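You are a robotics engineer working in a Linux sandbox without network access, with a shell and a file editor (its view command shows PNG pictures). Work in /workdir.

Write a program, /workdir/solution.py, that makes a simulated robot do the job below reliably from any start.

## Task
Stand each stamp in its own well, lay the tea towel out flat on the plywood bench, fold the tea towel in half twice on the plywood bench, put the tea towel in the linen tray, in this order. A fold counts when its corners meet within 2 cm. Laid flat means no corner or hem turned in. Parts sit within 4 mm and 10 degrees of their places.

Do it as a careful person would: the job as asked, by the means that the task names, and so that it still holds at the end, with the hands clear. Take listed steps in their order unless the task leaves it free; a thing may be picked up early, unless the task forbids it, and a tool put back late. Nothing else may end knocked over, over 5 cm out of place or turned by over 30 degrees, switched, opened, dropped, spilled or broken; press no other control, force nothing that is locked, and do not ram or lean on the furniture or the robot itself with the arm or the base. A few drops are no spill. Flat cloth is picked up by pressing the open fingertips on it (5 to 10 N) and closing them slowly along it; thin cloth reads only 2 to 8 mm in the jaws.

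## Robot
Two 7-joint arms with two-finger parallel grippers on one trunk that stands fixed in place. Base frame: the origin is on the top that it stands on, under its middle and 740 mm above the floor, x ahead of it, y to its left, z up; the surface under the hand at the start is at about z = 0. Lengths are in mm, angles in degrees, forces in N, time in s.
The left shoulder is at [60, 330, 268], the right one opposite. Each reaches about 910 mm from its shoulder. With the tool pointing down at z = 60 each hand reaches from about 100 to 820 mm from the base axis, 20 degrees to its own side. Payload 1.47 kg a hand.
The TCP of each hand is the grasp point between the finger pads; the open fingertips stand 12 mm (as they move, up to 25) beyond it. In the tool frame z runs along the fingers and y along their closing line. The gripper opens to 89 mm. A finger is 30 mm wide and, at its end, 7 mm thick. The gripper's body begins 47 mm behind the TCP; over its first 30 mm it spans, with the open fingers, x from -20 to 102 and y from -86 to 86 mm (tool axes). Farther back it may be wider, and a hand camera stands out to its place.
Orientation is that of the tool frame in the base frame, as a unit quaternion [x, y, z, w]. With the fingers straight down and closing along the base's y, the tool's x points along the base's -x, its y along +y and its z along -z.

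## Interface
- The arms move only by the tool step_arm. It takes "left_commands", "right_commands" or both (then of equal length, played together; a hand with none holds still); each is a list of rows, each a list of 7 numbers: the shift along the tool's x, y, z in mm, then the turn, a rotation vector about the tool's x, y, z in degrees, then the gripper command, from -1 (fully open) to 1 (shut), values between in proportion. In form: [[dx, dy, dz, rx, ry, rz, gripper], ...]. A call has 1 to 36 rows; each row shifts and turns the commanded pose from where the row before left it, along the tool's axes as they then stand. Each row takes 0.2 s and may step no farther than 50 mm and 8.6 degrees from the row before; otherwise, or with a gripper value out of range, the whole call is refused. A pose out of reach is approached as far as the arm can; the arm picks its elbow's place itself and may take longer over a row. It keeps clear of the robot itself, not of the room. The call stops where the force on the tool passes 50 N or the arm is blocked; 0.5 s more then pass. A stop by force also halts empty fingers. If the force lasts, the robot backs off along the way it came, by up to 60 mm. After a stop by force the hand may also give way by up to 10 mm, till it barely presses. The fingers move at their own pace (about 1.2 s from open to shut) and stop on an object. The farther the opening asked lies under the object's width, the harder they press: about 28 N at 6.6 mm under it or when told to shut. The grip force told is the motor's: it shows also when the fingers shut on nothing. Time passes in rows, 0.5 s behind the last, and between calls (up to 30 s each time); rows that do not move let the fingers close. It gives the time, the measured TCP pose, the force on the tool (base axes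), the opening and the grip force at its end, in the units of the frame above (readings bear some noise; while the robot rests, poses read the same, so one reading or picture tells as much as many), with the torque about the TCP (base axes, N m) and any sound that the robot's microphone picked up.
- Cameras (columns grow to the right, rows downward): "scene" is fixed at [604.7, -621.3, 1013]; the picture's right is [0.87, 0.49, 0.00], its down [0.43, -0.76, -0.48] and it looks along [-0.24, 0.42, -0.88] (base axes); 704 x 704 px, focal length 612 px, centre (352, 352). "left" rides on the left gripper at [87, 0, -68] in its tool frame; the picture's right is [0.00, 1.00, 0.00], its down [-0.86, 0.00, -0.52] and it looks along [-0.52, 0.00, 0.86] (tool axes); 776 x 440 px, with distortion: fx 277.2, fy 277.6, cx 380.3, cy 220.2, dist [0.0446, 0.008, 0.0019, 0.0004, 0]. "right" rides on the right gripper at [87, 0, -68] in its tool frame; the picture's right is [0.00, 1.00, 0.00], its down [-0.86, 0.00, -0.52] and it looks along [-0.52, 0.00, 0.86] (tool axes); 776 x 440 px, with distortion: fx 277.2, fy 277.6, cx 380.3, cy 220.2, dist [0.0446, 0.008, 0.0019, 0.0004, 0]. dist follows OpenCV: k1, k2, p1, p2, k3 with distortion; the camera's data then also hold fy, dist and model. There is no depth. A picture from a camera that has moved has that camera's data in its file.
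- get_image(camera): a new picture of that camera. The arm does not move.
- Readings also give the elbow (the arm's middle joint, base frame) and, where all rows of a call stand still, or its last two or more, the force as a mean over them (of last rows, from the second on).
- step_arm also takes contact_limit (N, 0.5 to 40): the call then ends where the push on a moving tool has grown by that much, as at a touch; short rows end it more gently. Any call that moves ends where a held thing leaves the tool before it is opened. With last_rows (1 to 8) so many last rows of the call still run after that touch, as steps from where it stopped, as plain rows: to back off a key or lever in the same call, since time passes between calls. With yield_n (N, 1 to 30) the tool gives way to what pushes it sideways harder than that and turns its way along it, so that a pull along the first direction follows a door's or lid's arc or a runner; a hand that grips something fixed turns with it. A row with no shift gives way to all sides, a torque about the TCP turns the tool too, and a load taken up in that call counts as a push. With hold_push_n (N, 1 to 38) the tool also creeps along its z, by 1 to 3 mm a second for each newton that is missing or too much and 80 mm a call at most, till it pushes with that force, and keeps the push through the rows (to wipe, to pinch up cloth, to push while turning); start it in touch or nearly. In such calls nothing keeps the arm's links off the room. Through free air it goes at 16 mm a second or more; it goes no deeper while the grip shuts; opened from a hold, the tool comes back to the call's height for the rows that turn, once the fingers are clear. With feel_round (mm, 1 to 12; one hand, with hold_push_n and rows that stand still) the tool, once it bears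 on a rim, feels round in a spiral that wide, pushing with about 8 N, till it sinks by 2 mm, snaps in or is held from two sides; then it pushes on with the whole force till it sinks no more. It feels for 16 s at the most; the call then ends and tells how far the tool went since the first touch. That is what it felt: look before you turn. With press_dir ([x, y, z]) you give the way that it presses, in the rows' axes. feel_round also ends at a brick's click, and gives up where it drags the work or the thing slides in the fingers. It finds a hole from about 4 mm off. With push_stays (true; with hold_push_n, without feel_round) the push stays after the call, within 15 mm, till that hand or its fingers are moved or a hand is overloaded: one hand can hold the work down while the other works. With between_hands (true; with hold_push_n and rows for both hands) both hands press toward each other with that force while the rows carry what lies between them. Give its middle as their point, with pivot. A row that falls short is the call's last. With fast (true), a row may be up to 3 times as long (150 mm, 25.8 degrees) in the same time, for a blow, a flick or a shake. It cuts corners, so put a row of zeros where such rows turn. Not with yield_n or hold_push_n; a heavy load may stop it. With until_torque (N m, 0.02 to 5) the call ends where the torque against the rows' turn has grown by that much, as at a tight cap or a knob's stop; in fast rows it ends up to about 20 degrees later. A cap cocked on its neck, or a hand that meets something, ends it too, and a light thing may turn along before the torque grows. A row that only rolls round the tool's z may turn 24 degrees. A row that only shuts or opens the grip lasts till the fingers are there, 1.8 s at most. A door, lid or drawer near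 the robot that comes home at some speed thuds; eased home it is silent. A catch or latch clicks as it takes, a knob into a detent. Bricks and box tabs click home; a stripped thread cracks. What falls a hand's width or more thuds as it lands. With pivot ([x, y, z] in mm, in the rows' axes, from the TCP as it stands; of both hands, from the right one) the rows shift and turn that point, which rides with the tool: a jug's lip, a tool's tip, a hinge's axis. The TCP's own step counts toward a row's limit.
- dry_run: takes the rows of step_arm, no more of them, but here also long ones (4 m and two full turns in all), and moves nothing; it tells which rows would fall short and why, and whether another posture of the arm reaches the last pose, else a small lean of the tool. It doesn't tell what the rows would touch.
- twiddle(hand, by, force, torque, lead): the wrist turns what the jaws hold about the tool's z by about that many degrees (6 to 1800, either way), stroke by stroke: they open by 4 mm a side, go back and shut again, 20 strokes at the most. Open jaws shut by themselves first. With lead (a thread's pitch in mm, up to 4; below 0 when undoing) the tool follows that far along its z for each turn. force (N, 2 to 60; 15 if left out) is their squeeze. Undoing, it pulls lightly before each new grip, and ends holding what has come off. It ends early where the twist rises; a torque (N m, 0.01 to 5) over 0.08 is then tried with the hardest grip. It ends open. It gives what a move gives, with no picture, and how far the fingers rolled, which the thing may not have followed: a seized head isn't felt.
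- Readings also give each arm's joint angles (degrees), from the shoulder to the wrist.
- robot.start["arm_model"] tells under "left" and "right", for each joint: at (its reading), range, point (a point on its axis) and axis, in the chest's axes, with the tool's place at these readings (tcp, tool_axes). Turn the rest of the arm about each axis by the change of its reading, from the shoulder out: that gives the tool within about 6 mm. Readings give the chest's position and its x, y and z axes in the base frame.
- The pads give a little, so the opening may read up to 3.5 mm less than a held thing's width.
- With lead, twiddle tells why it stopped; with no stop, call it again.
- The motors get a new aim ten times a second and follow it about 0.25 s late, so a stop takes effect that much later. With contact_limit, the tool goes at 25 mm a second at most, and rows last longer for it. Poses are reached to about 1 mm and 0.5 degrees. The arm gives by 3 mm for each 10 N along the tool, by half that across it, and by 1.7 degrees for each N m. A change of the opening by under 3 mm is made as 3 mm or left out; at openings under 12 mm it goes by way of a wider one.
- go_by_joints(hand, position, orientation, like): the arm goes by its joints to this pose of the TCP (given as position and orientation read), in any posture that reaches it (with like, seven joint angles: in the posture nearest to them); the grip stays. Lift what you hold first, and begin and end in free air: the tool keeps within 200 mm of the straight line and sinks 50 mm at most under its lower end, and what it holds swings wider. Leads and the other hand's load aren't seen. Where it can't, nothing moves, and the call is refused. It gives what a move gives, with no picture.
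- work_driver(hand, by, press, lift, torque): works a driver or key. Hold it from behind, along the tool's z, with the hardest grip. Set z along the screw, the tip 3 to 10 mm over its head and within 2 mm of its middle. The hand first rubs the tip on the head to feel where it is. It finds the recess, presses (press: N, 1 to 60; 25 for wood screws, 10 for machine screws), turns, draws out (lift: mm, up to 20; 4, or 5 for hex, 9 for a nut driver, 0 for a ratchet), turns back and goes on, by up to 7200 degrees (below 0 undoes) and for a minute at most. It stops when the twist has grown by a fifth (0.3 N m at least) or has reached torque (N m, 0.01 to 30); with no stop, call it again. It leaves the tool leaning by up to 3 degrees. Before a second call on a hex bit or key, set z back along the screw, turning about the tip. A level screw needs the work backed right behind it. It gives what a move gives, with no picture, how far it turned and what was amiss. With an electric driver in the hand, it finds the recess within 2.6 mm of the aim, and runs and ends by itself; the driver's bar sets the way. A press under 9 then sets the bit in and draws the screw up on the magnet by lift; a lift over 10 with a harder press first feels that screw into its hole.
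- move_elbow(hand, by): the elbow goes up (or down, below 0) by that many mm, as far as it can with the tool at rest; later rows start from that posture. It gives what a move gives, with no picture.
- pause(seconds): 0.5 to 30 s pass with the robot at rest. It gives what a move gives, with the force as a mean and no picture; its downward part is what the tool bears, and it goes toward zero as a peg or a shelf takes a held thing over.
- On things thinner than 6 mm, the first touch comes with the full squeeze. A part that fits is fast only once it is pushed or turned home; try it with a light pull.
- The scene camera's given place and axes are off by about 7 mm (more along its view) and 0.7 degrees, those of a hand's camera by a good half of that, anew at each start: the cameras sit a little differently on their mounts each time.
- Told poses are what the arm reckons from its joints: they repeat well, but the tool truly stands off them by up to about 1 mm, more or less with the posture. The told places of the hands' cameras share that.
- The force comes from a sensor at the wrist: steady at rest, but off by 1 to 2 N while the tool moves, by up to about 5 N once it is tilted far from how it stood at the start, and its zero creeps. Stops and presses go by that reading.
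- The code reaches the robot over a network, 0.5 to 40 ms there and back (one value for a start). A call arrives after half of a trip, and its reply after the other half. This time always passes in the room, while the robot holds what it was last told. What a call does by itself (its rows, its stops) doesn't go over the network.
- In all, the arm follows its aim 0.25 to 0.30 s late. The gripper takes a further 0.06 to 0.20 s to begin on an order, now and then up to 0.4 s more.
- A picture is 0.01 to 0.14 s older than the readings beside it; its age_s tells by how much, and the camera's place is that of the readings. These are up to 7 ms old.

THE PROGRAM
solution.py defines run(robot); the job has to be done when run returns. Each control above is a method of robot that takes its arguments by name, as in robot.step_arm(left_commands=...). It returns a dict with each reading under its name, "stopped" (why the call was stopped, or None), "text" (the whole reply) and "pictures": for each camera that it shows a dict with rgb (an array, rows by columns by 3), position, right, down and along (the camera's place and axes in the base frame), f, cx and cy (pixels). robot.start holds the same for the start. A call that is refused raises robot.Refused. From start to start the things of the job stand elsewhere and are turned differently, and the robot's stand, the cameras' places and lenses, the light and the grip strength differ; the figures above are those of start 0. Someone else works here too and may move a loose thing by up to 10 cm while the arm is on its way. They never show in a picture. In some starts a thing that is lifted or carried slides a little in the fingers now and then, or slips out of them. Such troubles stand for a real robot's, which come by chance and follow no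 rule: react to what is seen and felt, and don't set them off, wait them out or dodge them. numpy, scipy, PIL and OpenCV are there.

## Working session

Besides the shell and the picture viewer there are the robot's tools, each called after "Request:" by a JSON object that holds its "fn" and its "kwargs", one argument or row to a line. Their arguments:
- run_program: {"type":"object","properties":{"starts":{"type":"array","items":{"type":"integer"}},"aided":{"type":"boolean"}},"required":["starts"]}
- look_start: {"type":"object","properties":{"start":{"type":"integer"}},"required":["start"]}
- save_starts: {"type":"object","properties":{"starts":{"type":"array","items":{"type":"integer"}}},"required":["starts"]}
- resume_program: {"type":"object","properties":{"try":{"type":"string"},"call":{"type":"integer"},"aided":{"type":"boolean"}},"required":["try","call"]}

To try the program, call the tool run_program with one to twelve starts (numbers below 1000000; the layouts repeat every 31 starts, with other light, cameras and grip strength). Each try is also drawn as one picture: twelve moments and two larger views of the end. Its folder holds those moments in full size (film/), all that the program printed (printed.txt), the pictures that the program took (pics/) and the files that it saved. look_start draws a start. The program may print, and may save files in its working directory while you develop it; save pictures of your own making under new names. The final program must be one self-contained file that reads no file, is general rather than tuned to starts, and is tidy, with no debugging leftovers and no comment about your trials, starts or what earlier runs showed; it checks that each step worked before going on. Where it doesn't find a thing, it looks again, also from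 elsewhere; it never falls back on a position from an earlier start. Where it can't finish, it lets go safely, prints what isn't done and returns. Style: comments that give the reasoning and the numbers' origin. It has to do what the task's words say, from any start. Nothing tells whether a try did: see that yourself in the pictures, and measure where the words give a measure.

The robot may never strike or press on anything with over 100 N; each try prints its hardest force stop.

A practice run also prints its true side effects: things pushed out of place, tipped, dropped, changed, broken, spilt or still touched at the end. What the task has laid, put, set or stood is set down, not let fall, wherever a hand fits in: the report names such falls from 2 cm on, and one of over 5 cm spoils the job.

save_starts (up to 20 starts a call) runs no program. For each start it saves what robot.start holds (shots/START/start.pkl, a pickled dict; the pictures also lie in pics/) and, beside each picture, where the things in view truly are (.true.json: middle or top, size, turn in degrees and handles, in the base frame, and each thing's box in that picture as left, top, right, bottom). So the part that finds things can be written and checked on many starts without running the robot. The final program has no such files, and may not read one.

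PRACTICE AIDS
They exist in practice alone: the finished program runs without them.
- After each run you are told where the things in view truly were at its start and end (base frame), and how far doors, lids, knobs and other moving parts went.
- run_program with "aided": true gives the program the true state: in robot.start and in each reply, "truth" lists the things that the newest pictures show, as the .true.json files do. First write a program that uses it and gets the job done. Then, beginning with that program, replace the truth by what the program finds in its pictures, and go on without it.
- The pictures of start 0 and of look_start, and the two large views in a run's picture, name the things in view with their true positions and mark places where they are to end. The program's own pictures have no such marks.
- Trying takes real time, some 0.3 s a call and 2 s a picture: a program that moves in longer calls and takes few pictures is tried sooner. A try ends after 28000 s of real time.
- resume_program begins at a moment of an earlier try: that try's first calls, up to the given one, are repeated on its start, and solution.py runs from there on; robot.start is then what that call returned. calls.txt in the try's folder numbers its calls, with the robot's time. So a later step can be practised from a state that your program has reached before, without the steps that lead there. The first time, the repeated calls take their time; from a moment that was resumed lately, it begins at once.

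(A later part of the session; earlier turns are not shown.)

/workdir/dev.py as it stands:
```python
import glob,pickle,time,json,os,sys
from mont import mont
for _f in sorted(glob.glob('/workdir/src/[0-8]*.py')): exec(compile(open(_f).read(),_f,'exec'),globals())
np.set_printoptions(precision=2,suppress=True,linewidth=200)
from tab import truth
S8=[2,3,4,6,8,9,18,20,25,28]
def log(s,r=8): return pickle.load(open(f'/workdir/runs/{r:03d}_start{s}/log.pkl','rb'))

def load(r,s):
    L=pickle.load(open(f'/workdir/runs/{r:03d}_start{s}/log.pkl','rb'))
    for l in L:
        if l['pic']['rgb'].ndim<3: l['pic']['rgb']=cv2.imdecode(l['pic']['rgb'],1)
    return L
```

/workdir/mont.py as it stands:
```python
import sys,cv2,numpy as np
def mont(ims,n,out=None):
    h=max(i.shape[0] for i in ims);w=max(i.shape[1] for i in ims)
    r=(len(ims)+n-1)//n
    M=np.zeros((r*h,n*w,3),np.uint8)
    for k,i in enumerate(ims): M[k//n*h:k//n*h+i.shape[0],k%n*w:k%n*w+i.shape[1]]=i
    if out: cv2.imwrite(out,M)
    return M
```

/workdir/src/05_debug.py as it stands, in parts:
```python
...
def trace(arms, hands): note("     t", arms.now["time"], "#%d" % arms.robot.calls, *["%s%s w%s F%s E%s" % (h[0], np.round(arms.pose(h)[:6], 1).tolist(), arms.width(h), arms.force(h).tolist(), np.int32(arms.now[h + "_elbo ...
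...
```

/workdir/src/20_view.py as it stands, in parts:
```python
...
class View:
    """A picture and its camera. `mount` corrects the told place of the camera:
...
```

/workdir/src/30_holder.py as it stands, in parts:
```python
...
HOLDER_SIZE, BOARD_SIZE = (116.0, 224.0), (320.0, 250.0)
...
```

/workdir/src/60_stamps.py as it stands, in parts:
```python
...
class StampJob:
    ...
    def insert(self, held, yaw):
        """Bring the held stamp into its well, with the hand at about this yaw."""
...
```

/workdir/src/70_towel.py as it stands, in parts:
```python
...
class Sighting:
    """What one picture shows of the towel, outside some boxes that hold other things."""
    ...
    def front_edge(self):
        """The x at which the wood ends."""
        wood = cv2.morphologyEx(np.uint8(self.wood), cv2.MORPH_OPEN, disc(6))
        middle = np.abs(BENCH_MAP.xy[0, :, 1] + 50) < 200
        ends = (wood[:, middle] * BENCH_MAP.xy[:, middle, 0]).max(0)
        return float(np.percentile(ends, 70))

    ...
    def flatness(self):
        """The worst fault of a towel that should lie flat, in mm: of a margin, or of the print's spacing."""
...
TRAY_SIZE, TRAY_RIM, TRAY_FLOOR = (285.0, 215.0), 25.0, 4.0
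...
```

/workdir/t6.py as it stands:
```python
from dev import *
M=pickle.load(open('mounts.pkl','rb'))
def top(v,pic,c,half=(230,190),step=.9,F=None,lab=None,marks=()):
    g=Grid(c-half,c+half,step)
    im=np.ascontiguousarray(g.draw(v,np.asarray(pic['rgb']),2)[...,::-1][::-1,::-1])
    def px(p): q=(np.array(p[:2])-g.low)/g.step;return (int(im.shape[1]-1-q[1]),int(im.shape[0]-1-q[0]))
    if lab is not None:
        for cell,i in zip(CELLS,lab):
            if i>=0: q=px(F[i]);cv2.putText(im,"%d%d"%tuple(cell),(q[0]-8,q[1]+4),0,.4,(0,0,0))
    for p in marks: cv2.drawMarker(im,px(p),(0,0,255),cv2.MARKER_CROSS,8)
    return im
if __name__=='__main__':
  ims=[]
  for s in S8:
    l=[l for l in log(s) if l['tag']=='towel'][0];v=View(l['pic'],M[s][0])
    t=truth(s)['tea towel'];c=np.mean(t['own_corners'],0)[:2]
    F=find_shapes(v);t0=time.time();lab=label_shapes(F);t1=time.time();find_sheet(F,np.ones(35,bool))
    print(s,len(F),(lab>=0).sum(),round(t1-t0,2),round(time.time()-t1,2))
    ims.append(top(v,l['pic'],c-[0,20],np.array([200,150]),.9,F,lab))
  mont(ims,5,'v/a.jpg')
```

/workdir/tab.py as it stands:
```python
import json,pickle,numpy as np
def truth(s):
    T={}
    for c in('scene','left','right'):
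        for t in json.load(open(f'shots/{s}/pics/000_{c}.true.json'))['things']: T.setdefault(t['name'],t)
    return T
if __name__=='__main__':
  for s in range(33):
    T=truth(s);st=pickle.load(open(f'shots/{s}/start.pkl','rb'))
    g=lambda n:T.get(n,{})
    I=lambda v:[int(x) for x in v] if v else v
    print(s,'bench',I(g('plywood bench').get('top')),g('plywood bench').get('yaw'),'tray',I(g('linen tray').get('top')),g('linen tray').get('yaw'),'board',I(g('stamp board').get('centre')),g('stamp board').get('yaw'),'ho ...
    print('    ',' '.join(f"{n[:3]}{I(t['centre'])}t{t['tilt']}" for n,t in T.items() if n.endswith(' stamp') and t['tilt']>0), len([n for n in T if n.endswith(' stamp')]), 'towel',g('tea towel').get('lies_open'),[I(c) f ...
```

View /workdir/v/a.jpg

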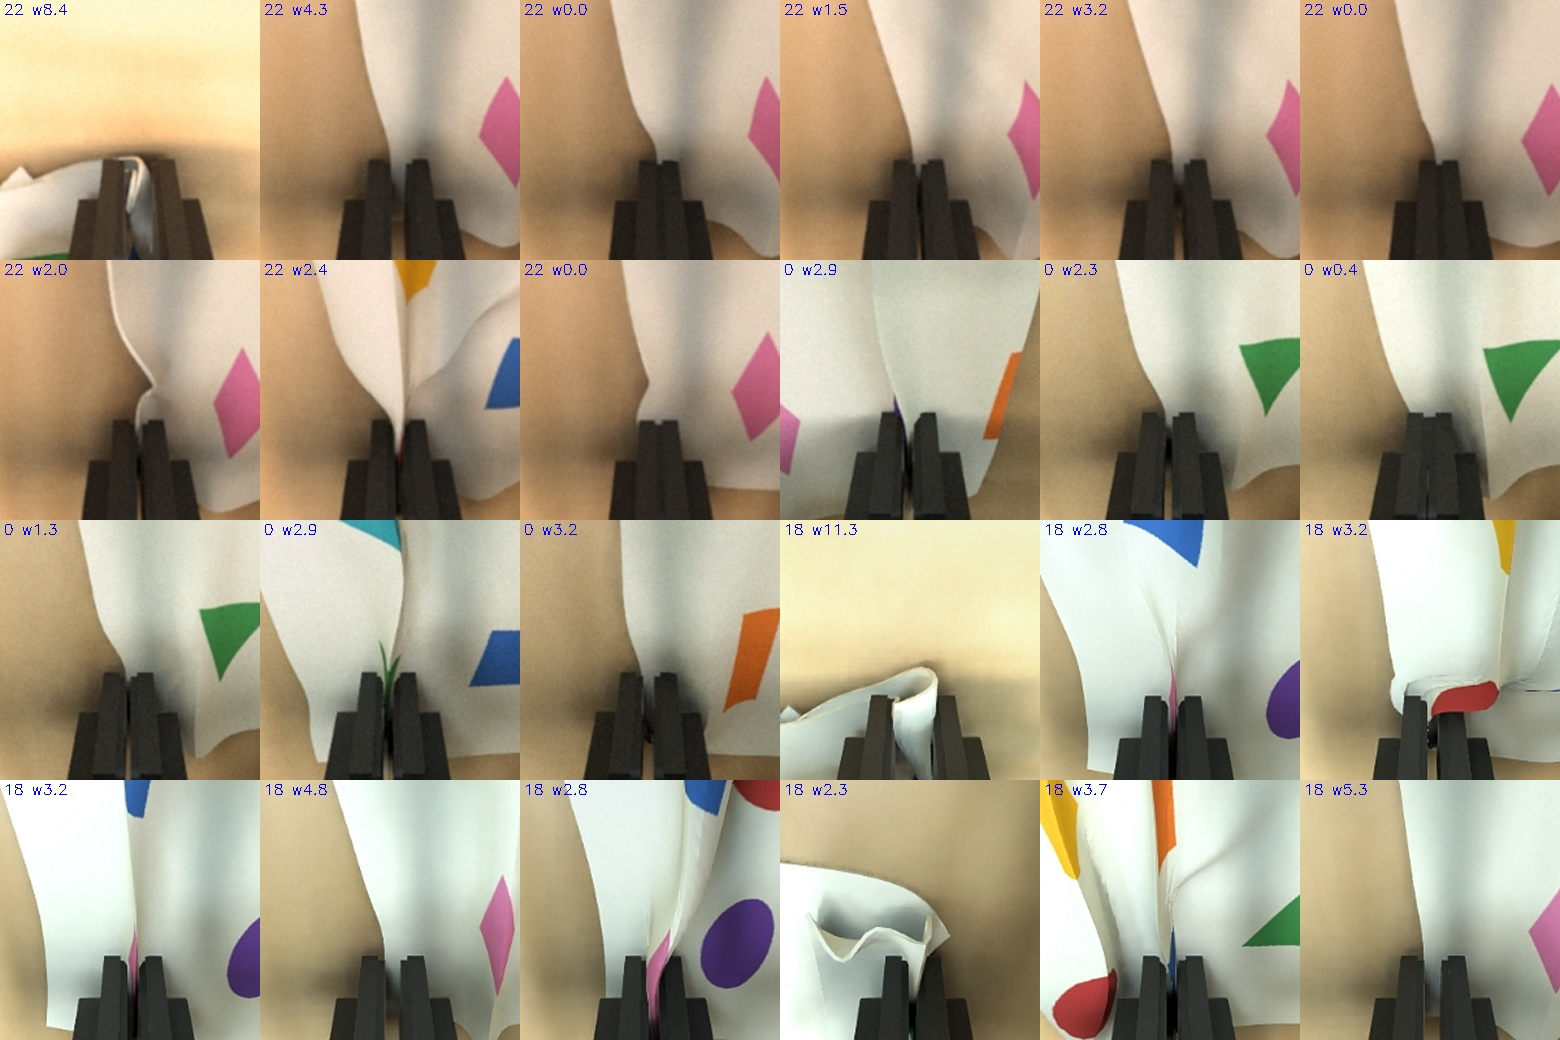

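```bash
cd /workdir && grep -n -B9 -m1 "TROUBLE stopped in row 11" runs/014_start0/notes.txt | cut -c1-330; echo; grep -n -B12 -m1 "wasn't found" runs/014_start18/notes.txt | cut -c1-220; cat > /tmp/z.py <<'E'
import sys; sys.path.insert(0,'/workdir')
from dev import *
from t6 import top
ims=[]
for s,k in ((18,-3),(0,-2)):
    L=[l for l in load(14,s) if l.get('tag')=='S']
    for l in L[k:]:
        ims.append(np.ascontiguousarray(l['pic']['rgb'][...,::-1]))
mont(ims,2,'/workdir/v/a.jpg')
E
python3 /tmp/z.py
```

```text
153-     pic 26 left
154-  TRUTH S (0.84, 24.0, [[510, -221, 1], [187, -189, 3], [197, 116, 3], [508, 78, 12]])
155-     t 255.2 #116 l[390.1, 33.6, 349.6, -269.9, 16.0, 0.1] w88.7 F[-0.1, 0.2, -0.8] E[41, 344, 565] 
156-     pic 27 left
157-  TRUTH S (0.84, 24.0, [[510, -221, 1], [187, -189, 3], [197, 116, 3], [508, 78, 12]])
158-flat? inf 0.84
159-     t 259.3 #118 l[379.8, 279.8, 299.7, -179.9, -0.1, -0.1] w88.7 F[0.1, 0.4, 0.1] E[-38, 360, 546] r[340.0, -430.3, 399.3, -180.0, -0.1, -0.1] w88.7 F[0.2, 0.1, 0.0] E[-63, -366, 535] 
160-     elbow right -75 [-63.9, -366.2, 535.8] [-57.1, -326.9, 542.1] [ 0.3 -0.9 -2.  -0.1 -0.3 -0.2  0. ] 260.4
161-     t 263.8 #120 r[256.4, -256.0, 217.8, -242.5, 6.7, 0.8] w51.1 F[0.0, 0.2, 0.1] E[-179, -249, 427] stopped in row 11 (right hand): the arm was blocked (upper arm on something outside); the commanded pose is now the measured one
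162:TROUBLE stopped in row 11 (right hand): the arm was blocked (upper arm on something outside); the 

239-     t 401.1 #182 l[467.4, 89.8, 74.0, -271.1, 0.1, 0.4] w40.0 F[-0.4, 0.3, 0.9] E[165, 265, 539] r[460.6, -195.6, 74.5, -271.0, 0.1, 0.2] w40.0 F[0.0, -0.2, 0.1] E[131, -278, 552] 
240-     t 402.5 #183 l[467.6, 89.8, 114.0, -271.1, 0.1, 0.4] w40.0 F[-0.1, 0.3, 0.5] E[145, 276, 547] r[460.8, -195.4, 114.5, -271.0, 0.1, 0.2] w40.0 F[0.0, -0.3, 0.0] E[113, -307, 560] 
241-     t 406.1 #184 l[380.1, 280.0, 300.2, -180.0, -0.0, -0.0] w88.8 F[-0.2, 0.0, 1.0] E[-39, 357, 547] r[339.7, -430.1, 399.9, -180.0, 0.1, -0.0] w88.8 F[0.0, 0.0, 0.0] E[-20, -540, 463] 
242-     t 409.5 #185 l[389.9, -35.1, 350.0, -270.0, 16.0, 0.0] w88.8 F[-0.2, 0.2, 1.0] E[73, 317, 564] 
243-     pic 39 left
244-  TRUTH S (0.78, 15.0, [[230, 133, 12], [480, 100, 1], [475, -211, 1], [251, -179, 2]])
245-     t 411.2 #187 l[390.0, -100.6, 350.1, -270.0, 16.0, 0.0] w88.8 F[-0.5, 0.2, 0.9] E[104, 282, 559] 
246-     pic 40 left
247-  TRUTH S (0.78, 15.0, [[230, 133, 12], [480, 100, 1], [475, -211, 1], [251, -179, 2]])
248-     t 414.9 #189 l[390.1, 354.8, 350.1, -270.0, 16.0, 0.0] w88.8 F[-0.1, 0.0, 1.0] E[-32, 404, 541] 
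249-     pic 41 left
250-  TRUTH S (0.78, 15.0, [[230, 133, 12], [480, 100, 1], [475, -211, 1], [251, -179, 2]])
251:TROUBLE the tea towel wasn't found
```

View /workdir/v/a.jpg

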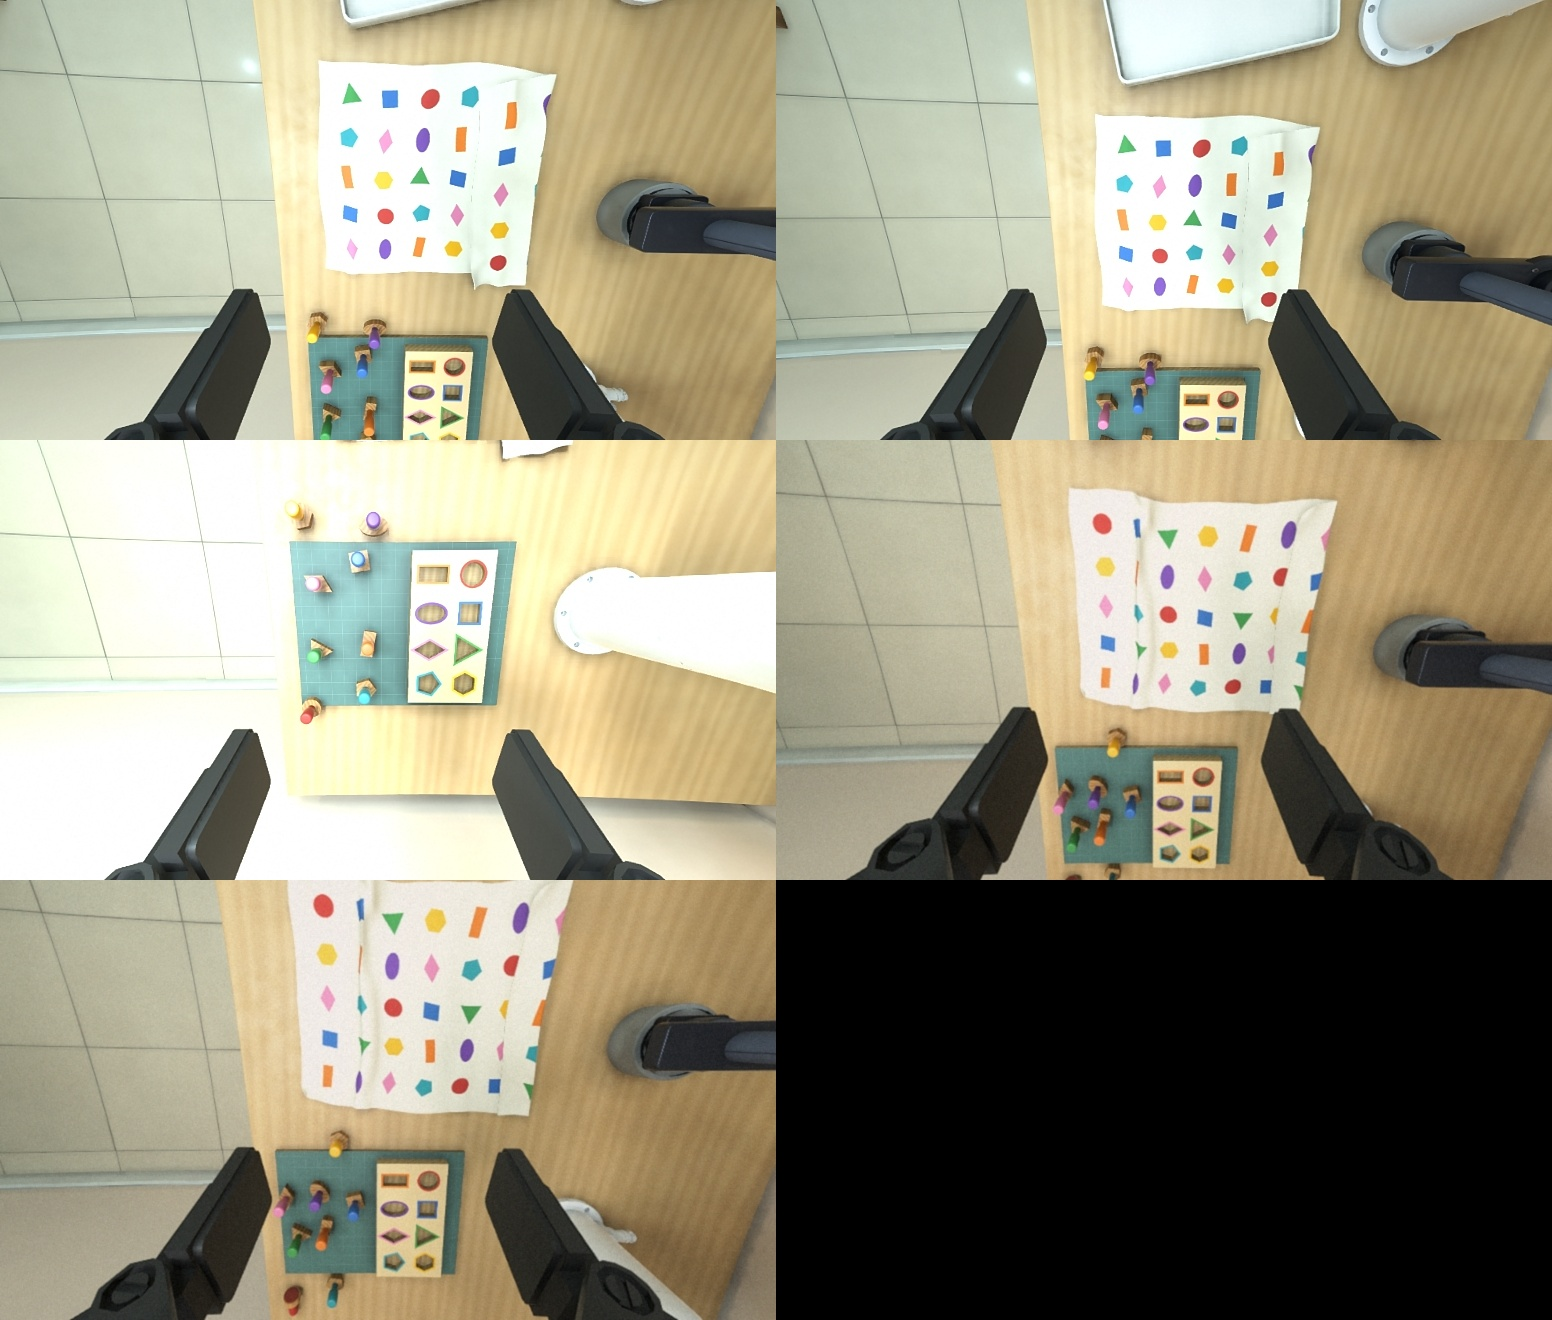

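```bash
cd /workdir && cat t7.py; cat > t8.py <<'E'
# t8.py run start idx... : outline check
from dev import *
def boxes_of(T):
    b=[t for n,t in T.items() if 'board' in n or 'mat' in n]
    return b
r,s=int(sys.argv[1]),int(sys.argv[2])
L=load(r,s);T={}
for l in L: T.update(l['truth'])
print({n:(t.get('centre') or t.get('top'),t.get('yaw')) for n,t in T.items() if 'stamp' not in n or 'hold' in n})
E
python3 t8.py 14 18; grep -n "self.board\b" src/60_stamps.py | head
```

```text
from dev import *
from t6 import top
ims=[]
for r,s,tag in [(13,0,'S'),(13,5,'S'),(13,18,'C1'),(13,22,'S'),(11,18,'C2'),(12,2,'F1'),(12,18,'F2'),(12,9,'U'),(12,25,'S'),(12,6,'S')]:
    l=[l for l in load(r,s) if l.get('tag')==tag][-1];v=View(l['pic'],l['mount']);T=truth(s);b=np.array(T['stamp holder']['centre'][:2])+[70,0];tr=T['linen tray']
    tb=(np.array((tr.get('top') or tr['centre'])[:2]),tr['yaw']+90,TRAY_SIZE);t0=time.time()
    S=Sighting(v,[(b,0,BOARD_SIZE)]);f=S.front_edge();S.trace(f,[tb]);c=np.array(l['truth']['tea towel']['own_corners'])[:,:2]
    cs=[S.box_corner(a,b_) for a in(1,-1) for b_ in(1,-1)]
    print(r,s,tag,S.known.sum(),'front',f-b[0]-195,'box',np.int32(S.box[2]),[np.int32(p-c[np.linalg.norm(c-p,axis=1).argmin()]).tolist() for p in cs],'lack',np.round([S.lack(a,b_) for a in(0,6) for b_ in(0,4)]),round(S.flatness(),1),round(time.time()-t0,1))
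    im=np.uint8(S.image[...,::-1]).copy();cv2.drawContours(im,cv2.findContours(np.uint8(S.cloth),0,2)[0],-1,(255,0,0),1)
    for p in cs: q=(p-BENCH_MAP.low)/1.5;cv2.circle(im,(int(q[1]),int(q[0])),3,(0,0,255),-1)
    ims.append(cv2.resize(im[::-1,::-1][60:,100:540],None,fx=.72,fy=.72))
mont(ims,5,'v/a.jpg')
{'tea towel': ([290.0, -44.0, 2.0], None), 'plywood bench': ([136.0, 10.0, 0.0], 90.0), 'linen tray': ([315.0, -377.0, 13.0], 101.0), 'stamp holder': ([286.0, 355.0, 18.0], 90.0)}
34:        self.arms, self.holder, self.board, self.stamps = arms, None, None, {}
61:                self.board = self.holder.point([BOARD_AHEAD, 0]), self.holder.yaw, BOARD_SIZE
67:        return self.board[0] + turned([ahead, left], self.board[1])
71:        board, holder = (box_distance(point, box) for box in (self.board, self.holder.box))
88:                found = (self.measure(views, k, near) for near in handle_candidates(views, k, self.board))
149:        outward = turned(camera - self.board[0], -self.board[1])[1] - 220
318:        spot, ready = self.free_spot(k), self.board[1] + 90
358:                and abs(nearest(bearing(stamp.axis) - self.board[1] - 90, 0)) < 25)
```

```bash
cd /workdir && cat > t8.py <<'E'
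# t8.py run start,idx... : outline check on logged looks
from dev import *
def sight(r,s,l):
    T=truth(s%31);b=np.array(T['stamp holder']['centre'][:2])+[70,0];tr=T['linen tray']
    tb=(np.array((tr.get('top') or tr['centre'])[:2]),tr['yaw']+90,TRAY_SIZE)
    S=Sighting(View(l['pic'],l['mount']),[(b,0,BOARD_SIZE)]);f=S.front_edge();S.trace(b[0]+199,[(b,0,BOARD_SIZE),tb]);return S,f-b[0]
if __name__=='__main__':
  r=int(sys.argv[1]);ims=[]
  for a in sys.argv[2:]:
    s,i=map(int,a.split(','));l=[l for l in load(r,s) if 'mount' in l][i];S,f=sight(r,s,l)
    print(a,S.known.sum(),f,S.box,round(S.flatness(),1))
    im=np.uint8(S.image[...,::-1]).copy();cv2.drawContours(im,cv2.findContours(np.uint8(S.cloth),0,2)[0],-1,(255,0,0),1)
    ims+=[im[::-1,::-1][60:,100:540].copy(),cv2.cvtColor(np.uint8(np.clip(S.tinge,0,1.2)*200),8)[::-1,::-1][60:,100:540].copy()]
  mont(ims,4,'v/a.jpg')
E
python3 t8.py 14 18,-3 18,-2 18,1 0,-2
```

```text
18,-3 25 199.0 (array([315.  , -36.25]), 0.0, array([342. , 343.5])) inf
18,-2 25 200.5 (array([258.75,  90.5 ]), 0.0, array([454.5, 600. ])) inf
18,1 25 199.0 (array([312.75, -39.25]), 0.0, array([340.5, 328.5])) inf
0,-2 32 197.75 (array([273.  ,  98.75]), 0.0, array([483. , 637.5])) inf
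```

View /workdir/v/a.jpg

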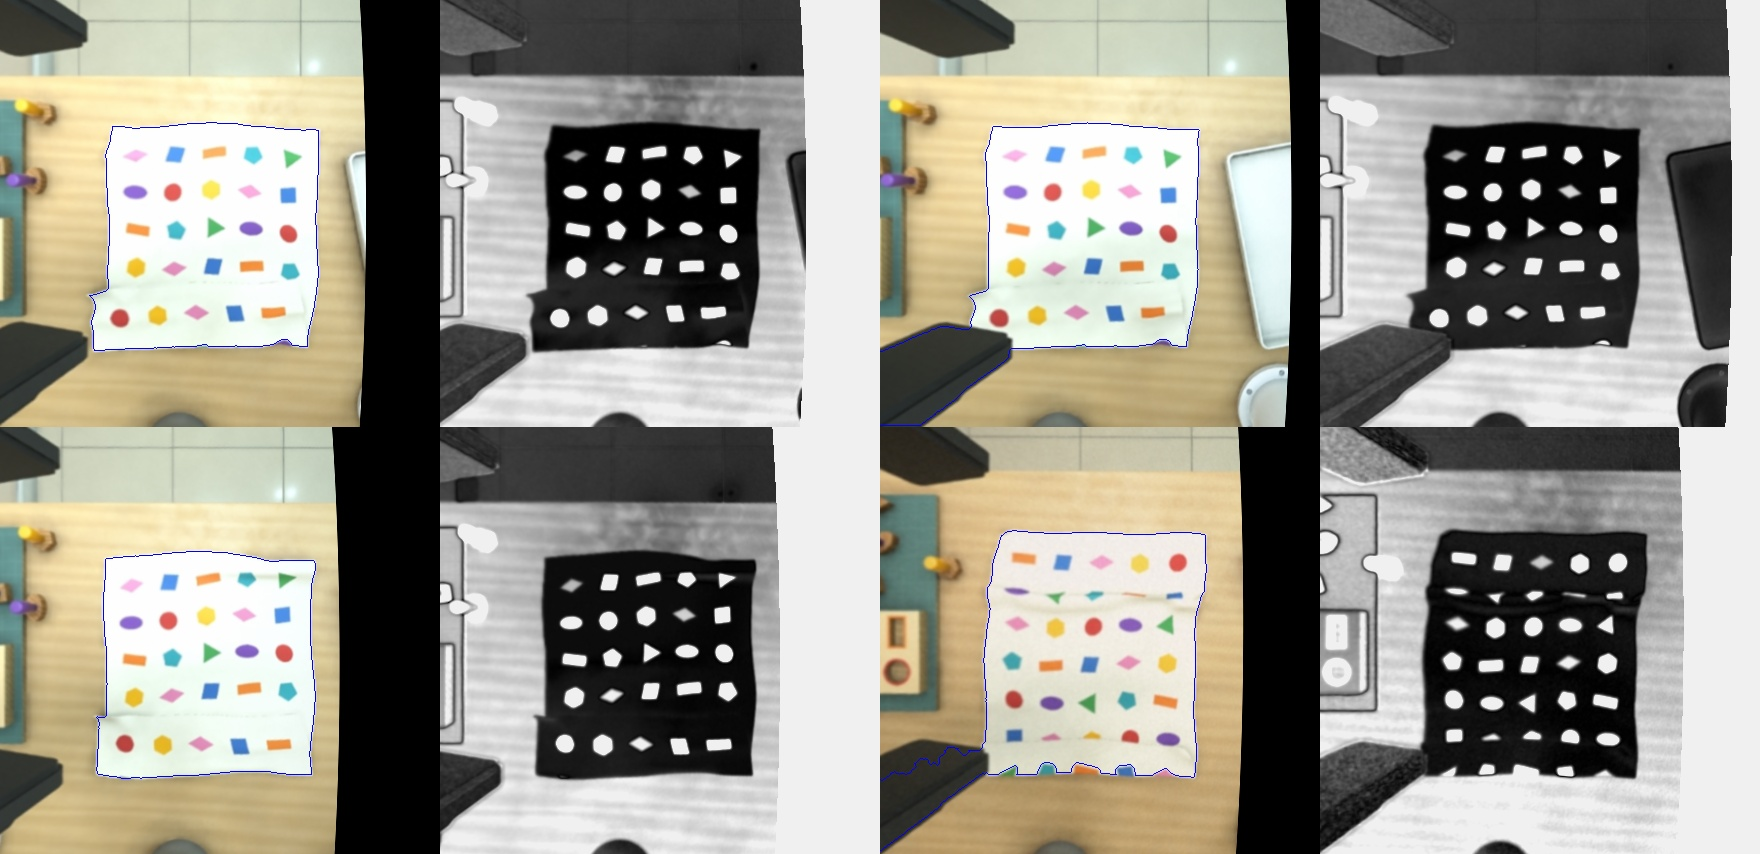

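```bash
cd /workdir && cat src/10_geom.py | grep -v '^$' | head -90; sed -n 1,95p src/20_view.py | grep -v '^$'
```

```text
# ---------------------------------------------------------------- geometry
def unit(v):
    v = np.asarray(v, float)
    return v / np.maximum(np.linalg.norm(v, axis=-1, keepdims=True), 1e-9)
def heading(deg):
    return np.array([np.cos(np.radians(deg)), np.sin(np.radians(deg))])
def bearing(v):
    return float(np.degrees(np.arctan2(v[1], v[0])))
def nearest(angle, to, period=360.0):
    """The angle, shifted by whole periods, that lies nearest to another."""
    return to + (angle - to + period / 2) % period - period / 2
def turned(points, deg):
    c, s = heading(deg)
    return np.asarray(points, float) @ np.array([[c, s], [-s, c]])
def at_height(points, z):
    points = np.asarray(points, float)
    return np.concatenate([points, np.broadcast_to(z, points.shape[:-1])[..., None]], -1)
def spin(vector):
    """Rotation matrix of a rotation vector in degrees."""
    return cv2.Rodrigues(np.radians(np.asarray(vector, float)))[0]
def ring(count, rx, ry, first=0.0):
    a = np.radians(first + np.arange(count) * 360.0 / count)
    return np.stack([rx * np.cos(a), ry * np.sin(a)], -1)
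def rectangle(length, width):
    return np.array([[1, 1], [-1, 1], [-1, -1], [1, -1]]) * [length / 2, width / 2]
def grown(polygon, by):
    """A convex, counter-clockwise polygon with every side moved outward."""
    side = unit(np.roll(polygon, -1, 0) - polygon)
    after = np.stack([side[:, 1], -side[:, 0]], -1)
    before = np.roll(after, 1, 0)
    return polygon + by * (after + before) / (1 + (after * before).sum(1, keepdims=True))
def along_edges(starts, ends, step):
    """Points about a step apart on straight edges: points, directions, edge numbers."""
    counts = np.maximum(1, np.round(np.linalg.norm(ends - starts, axis=1) / step)).astype(int)
    edge = np.repeat(np.arange(len(counts)), counts)
    share = (np.arange(len(edge)) - (np.cumsum(counts) - counts)[edge] + 0.5) / counts[edge]
    span = (ends - starts)[edge]
    return starts[edge] + share[:, None] * span, unit(span), edge
def outline(polygon, step):
    return along_edges(polygon, np.roll(polygon, -1, 0), step)[:2]
def box_distance(points, box):
    """Distance from points to a box (middle, yaw, size) seen from above; below 0 inside it."""
    middle, yaw, size = box
    over = np.abs(turned(np.asarray(points)[..., :2] - middle, -yaw)) - np.asarray(size) / 2
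    return np.linalg.norm(np.maximum(over, 0), axis=-1) + np.minimum(over.max(-1), 0)
def within(points, polygon, margin=0.0):
    """Which points lie in a convex, counter-clockwise polygon that has grown by `margin`."""
    side = unit(np.roll(polygon, -1, 0) - polygon)
    offset = points[..., None, :] - polygon
    return (offset[..., 0] * side[:, 1] - offset[..., 1] * side[:, 0]).max(-1) < margin
def hull_of(points):
    """Numbers of the points that form their convex hull, counter-clockwise."""
    return cv2.convexHull(np.float32(points), returnPoints=False).ravel()
def crossing(origins, directions):
    """The point nearest to several rays."""
    flat = [np.eye(3) - np.outer(d, d) for d in directions]
    return np.linalg.lstsq(np.concatenate(flat), np.concatenate([f @ o for f, o in zip(flat, origins)]),
                           rcond=None)[0]
def solve(residuals, start, rounds=3):
    """Gauss-Newton on a few parameters that are all of the order of mm and degrees."""
    x = np.array(start, float)
    for _ in range(rounds):
        r = residuals(x)
        jacobian = np.stack([(residuals(x + 0.01 * e) - r) / 0.01 for e in np.eye(len(x))], 1)
        x -= np.linalg.solve(jacobian.T @ jacobian + 1e-4 * np.eye(len(x)), jacobian.T @ r)
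    return x
# ---------------------------------------------------------------- pictures
# The handles, the wells' rims and the towel's print share eight colours, in this order.
RED, BLUE, GREEN, YELLOW, ORANGE, PURPLE, PINK, TEAL = range(8)
PAINTS = [(225, 85, 75), (75, 115, 195), (90, 165, 85), (240, 200, 60),
          (245, 165, 85), (165, 115, 205), (245, 165, 200), (95, 195, 195)]
# Where each lies in hue (degrees) and saturation, from deep shade to glare. Wood borders on
# orange and yellow, and the board on teal, so these three begin at a higher saturation.
GAMUTS = [[(-2, .33), (12, .40), (15, 1), (-12, 1), (-12, .58), (-1, .54)],
          [(201, .25), (238, .2), (238, 1), (201, 1)],
          [(78, .28), (140, .22), (147, .4), (147, 1), (78, 1)],
          [(33, .72), (45, .52), (56, .38), (68, .36), (68, 1), (32, 1)],
          [(16, .5), (25, .56), (32, .68), (32, 1), (16, 1)],
          [(246, .15), (292, .14), (316, .38), (300, 1), (246, 1)],
          [(294, .07), (338, .08), (358, .36), (358, .54), (334, .6), (302, .2)],
          [(152, .36), (197, .37), (197, 1), (152, 1)]]
def gamut_table(corners):
    """A gamut with soft borders, to be looked up by saturation (per cent) and hue."""
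    table = np.zeros((101, 3 * 360), np.float32)
    cv2.fillPoly(table, [np.int32(np.multiply(corners, [1, 100]) + [360, 0])], 1.0)
    return cv2.GaussianBlur(table, (0, 0), 1.8).reshape(101, 3, 360).sum(1)
GAMUT_TABLES = [gamut_table(corners) for corners in GAMUTS]
def sample(image, pixels):
    """Bilinear look-up at an array of (column, row); zero outside the picture."""
    flat = np.asarray(pixels, np.float32).reshape(-1, 2)
    count = len(flat)
    rows = np.zeros((count // 1024 + 1, 1024, 2), np.float32)  # remap takes no long rows
    rows.reshape(-1, 2)[:count] = flat
    values = cv2.remap(image, rows, None, cv2.INTER_LINEAR)
    values = values.reshape(-1, *image.shape[2:])[:count]
    return values.reshape(*np.shape(pixels)[:-1], *image.shape[2:])
def ramp(value, low, high):
    return np.clip((value - low) / (high - low), 0, 1)
class View:
    """A picture and its camera. `mount` corrects the told place of the camera:
    a shift (mm) and a turn (degrees), both in the camera's own axes."""
    def __init__(self, picture, mount=np.zeros(6)):
        self.rgb = cv2.GaussianBlur(np.asarray(picture["rgb"], np.float32), (0, 0), 0.8)
        u, _, vt = np.linalg.svd(np.array([picture[k] for k in ("right", "down", "along")], float))
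        self.told = np.array(picture["position"], float), u @ vt
        self.focal = np.array([picture["f"], picture.get("fy", picture["f"])], float)
        self.centre = np.array([picture["cx"], picture["cy"]], float)
        self.dist = np.array(picture.get("dist", np.zeros(5)), float)
        self.hsv = cv2.cvtColor(self.rgb / 255, cv2.COLOR_RGB2HSV)
        self.maps = {}
        self.covers = []  # outlines (pixels) of things that are known to stand in the way
        self.remount(mount)
    def remount(self, mount):
        position, axes = self.told
        self.position = position + mount[:3] @ axes
        self.axes = spin(mount[3:]).T @ axes
    def project(self, points):
        q = (np.asarray(points, float) - self.position) @ self.axes.T
        x, y = (q[..., i] / np.maximum(q[..., 2], 1.0) for i in (0, 1))
        k1, k2, p1, p2, k3 = self.dist
        r = np.minimum(x * x + y * y, 9.0)
        radial = 1 + r * (k1 + r * (k2 + r * k3))
        return np.stack([x * radial + 2 * p1 * x * y + p2 * (r + 2 * x * x),
                         y * radial + 2 * p2 * x * y + p1 * (r + 2 * y * y)], -1) * self.focal + self.centre
    def rays(self, pixels):
        """Directions in the base frame in which these pixels look."""
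        lens = np.array([[self.focal[0], 0, self.centre[0]], [0, self.focal[1], self.centre[1]], [0, 0, 1]])
        flat = cv2.undistortPoints(np.reshape(pixels, (-1, 1, 2)).astype(float), lens, self.dist)
        return unit(at_height(flat.reshape(np.shape(pixels)), 1.0) @ self.axes)
    def scale(self, point):
        """Pixels per mm at a point."""
        return self.focal[0] / max((point - self.position) @ self.axes[2], 20.0)
    def sees(self, points, margin=3):
        pixels = self.project(points)
        return ((pixels >= margin) & (pixels < np.array(self.rgb.shape[1::-1]) - margin)).all(-1)
    def cover(self, points):
        pixels = self.project(points)
        self.covers.append(pixels[hull_of(pixels)])
    def shows(self, points, margin=3):
        """Which points are in the picture with nothing known in front of them."""
```

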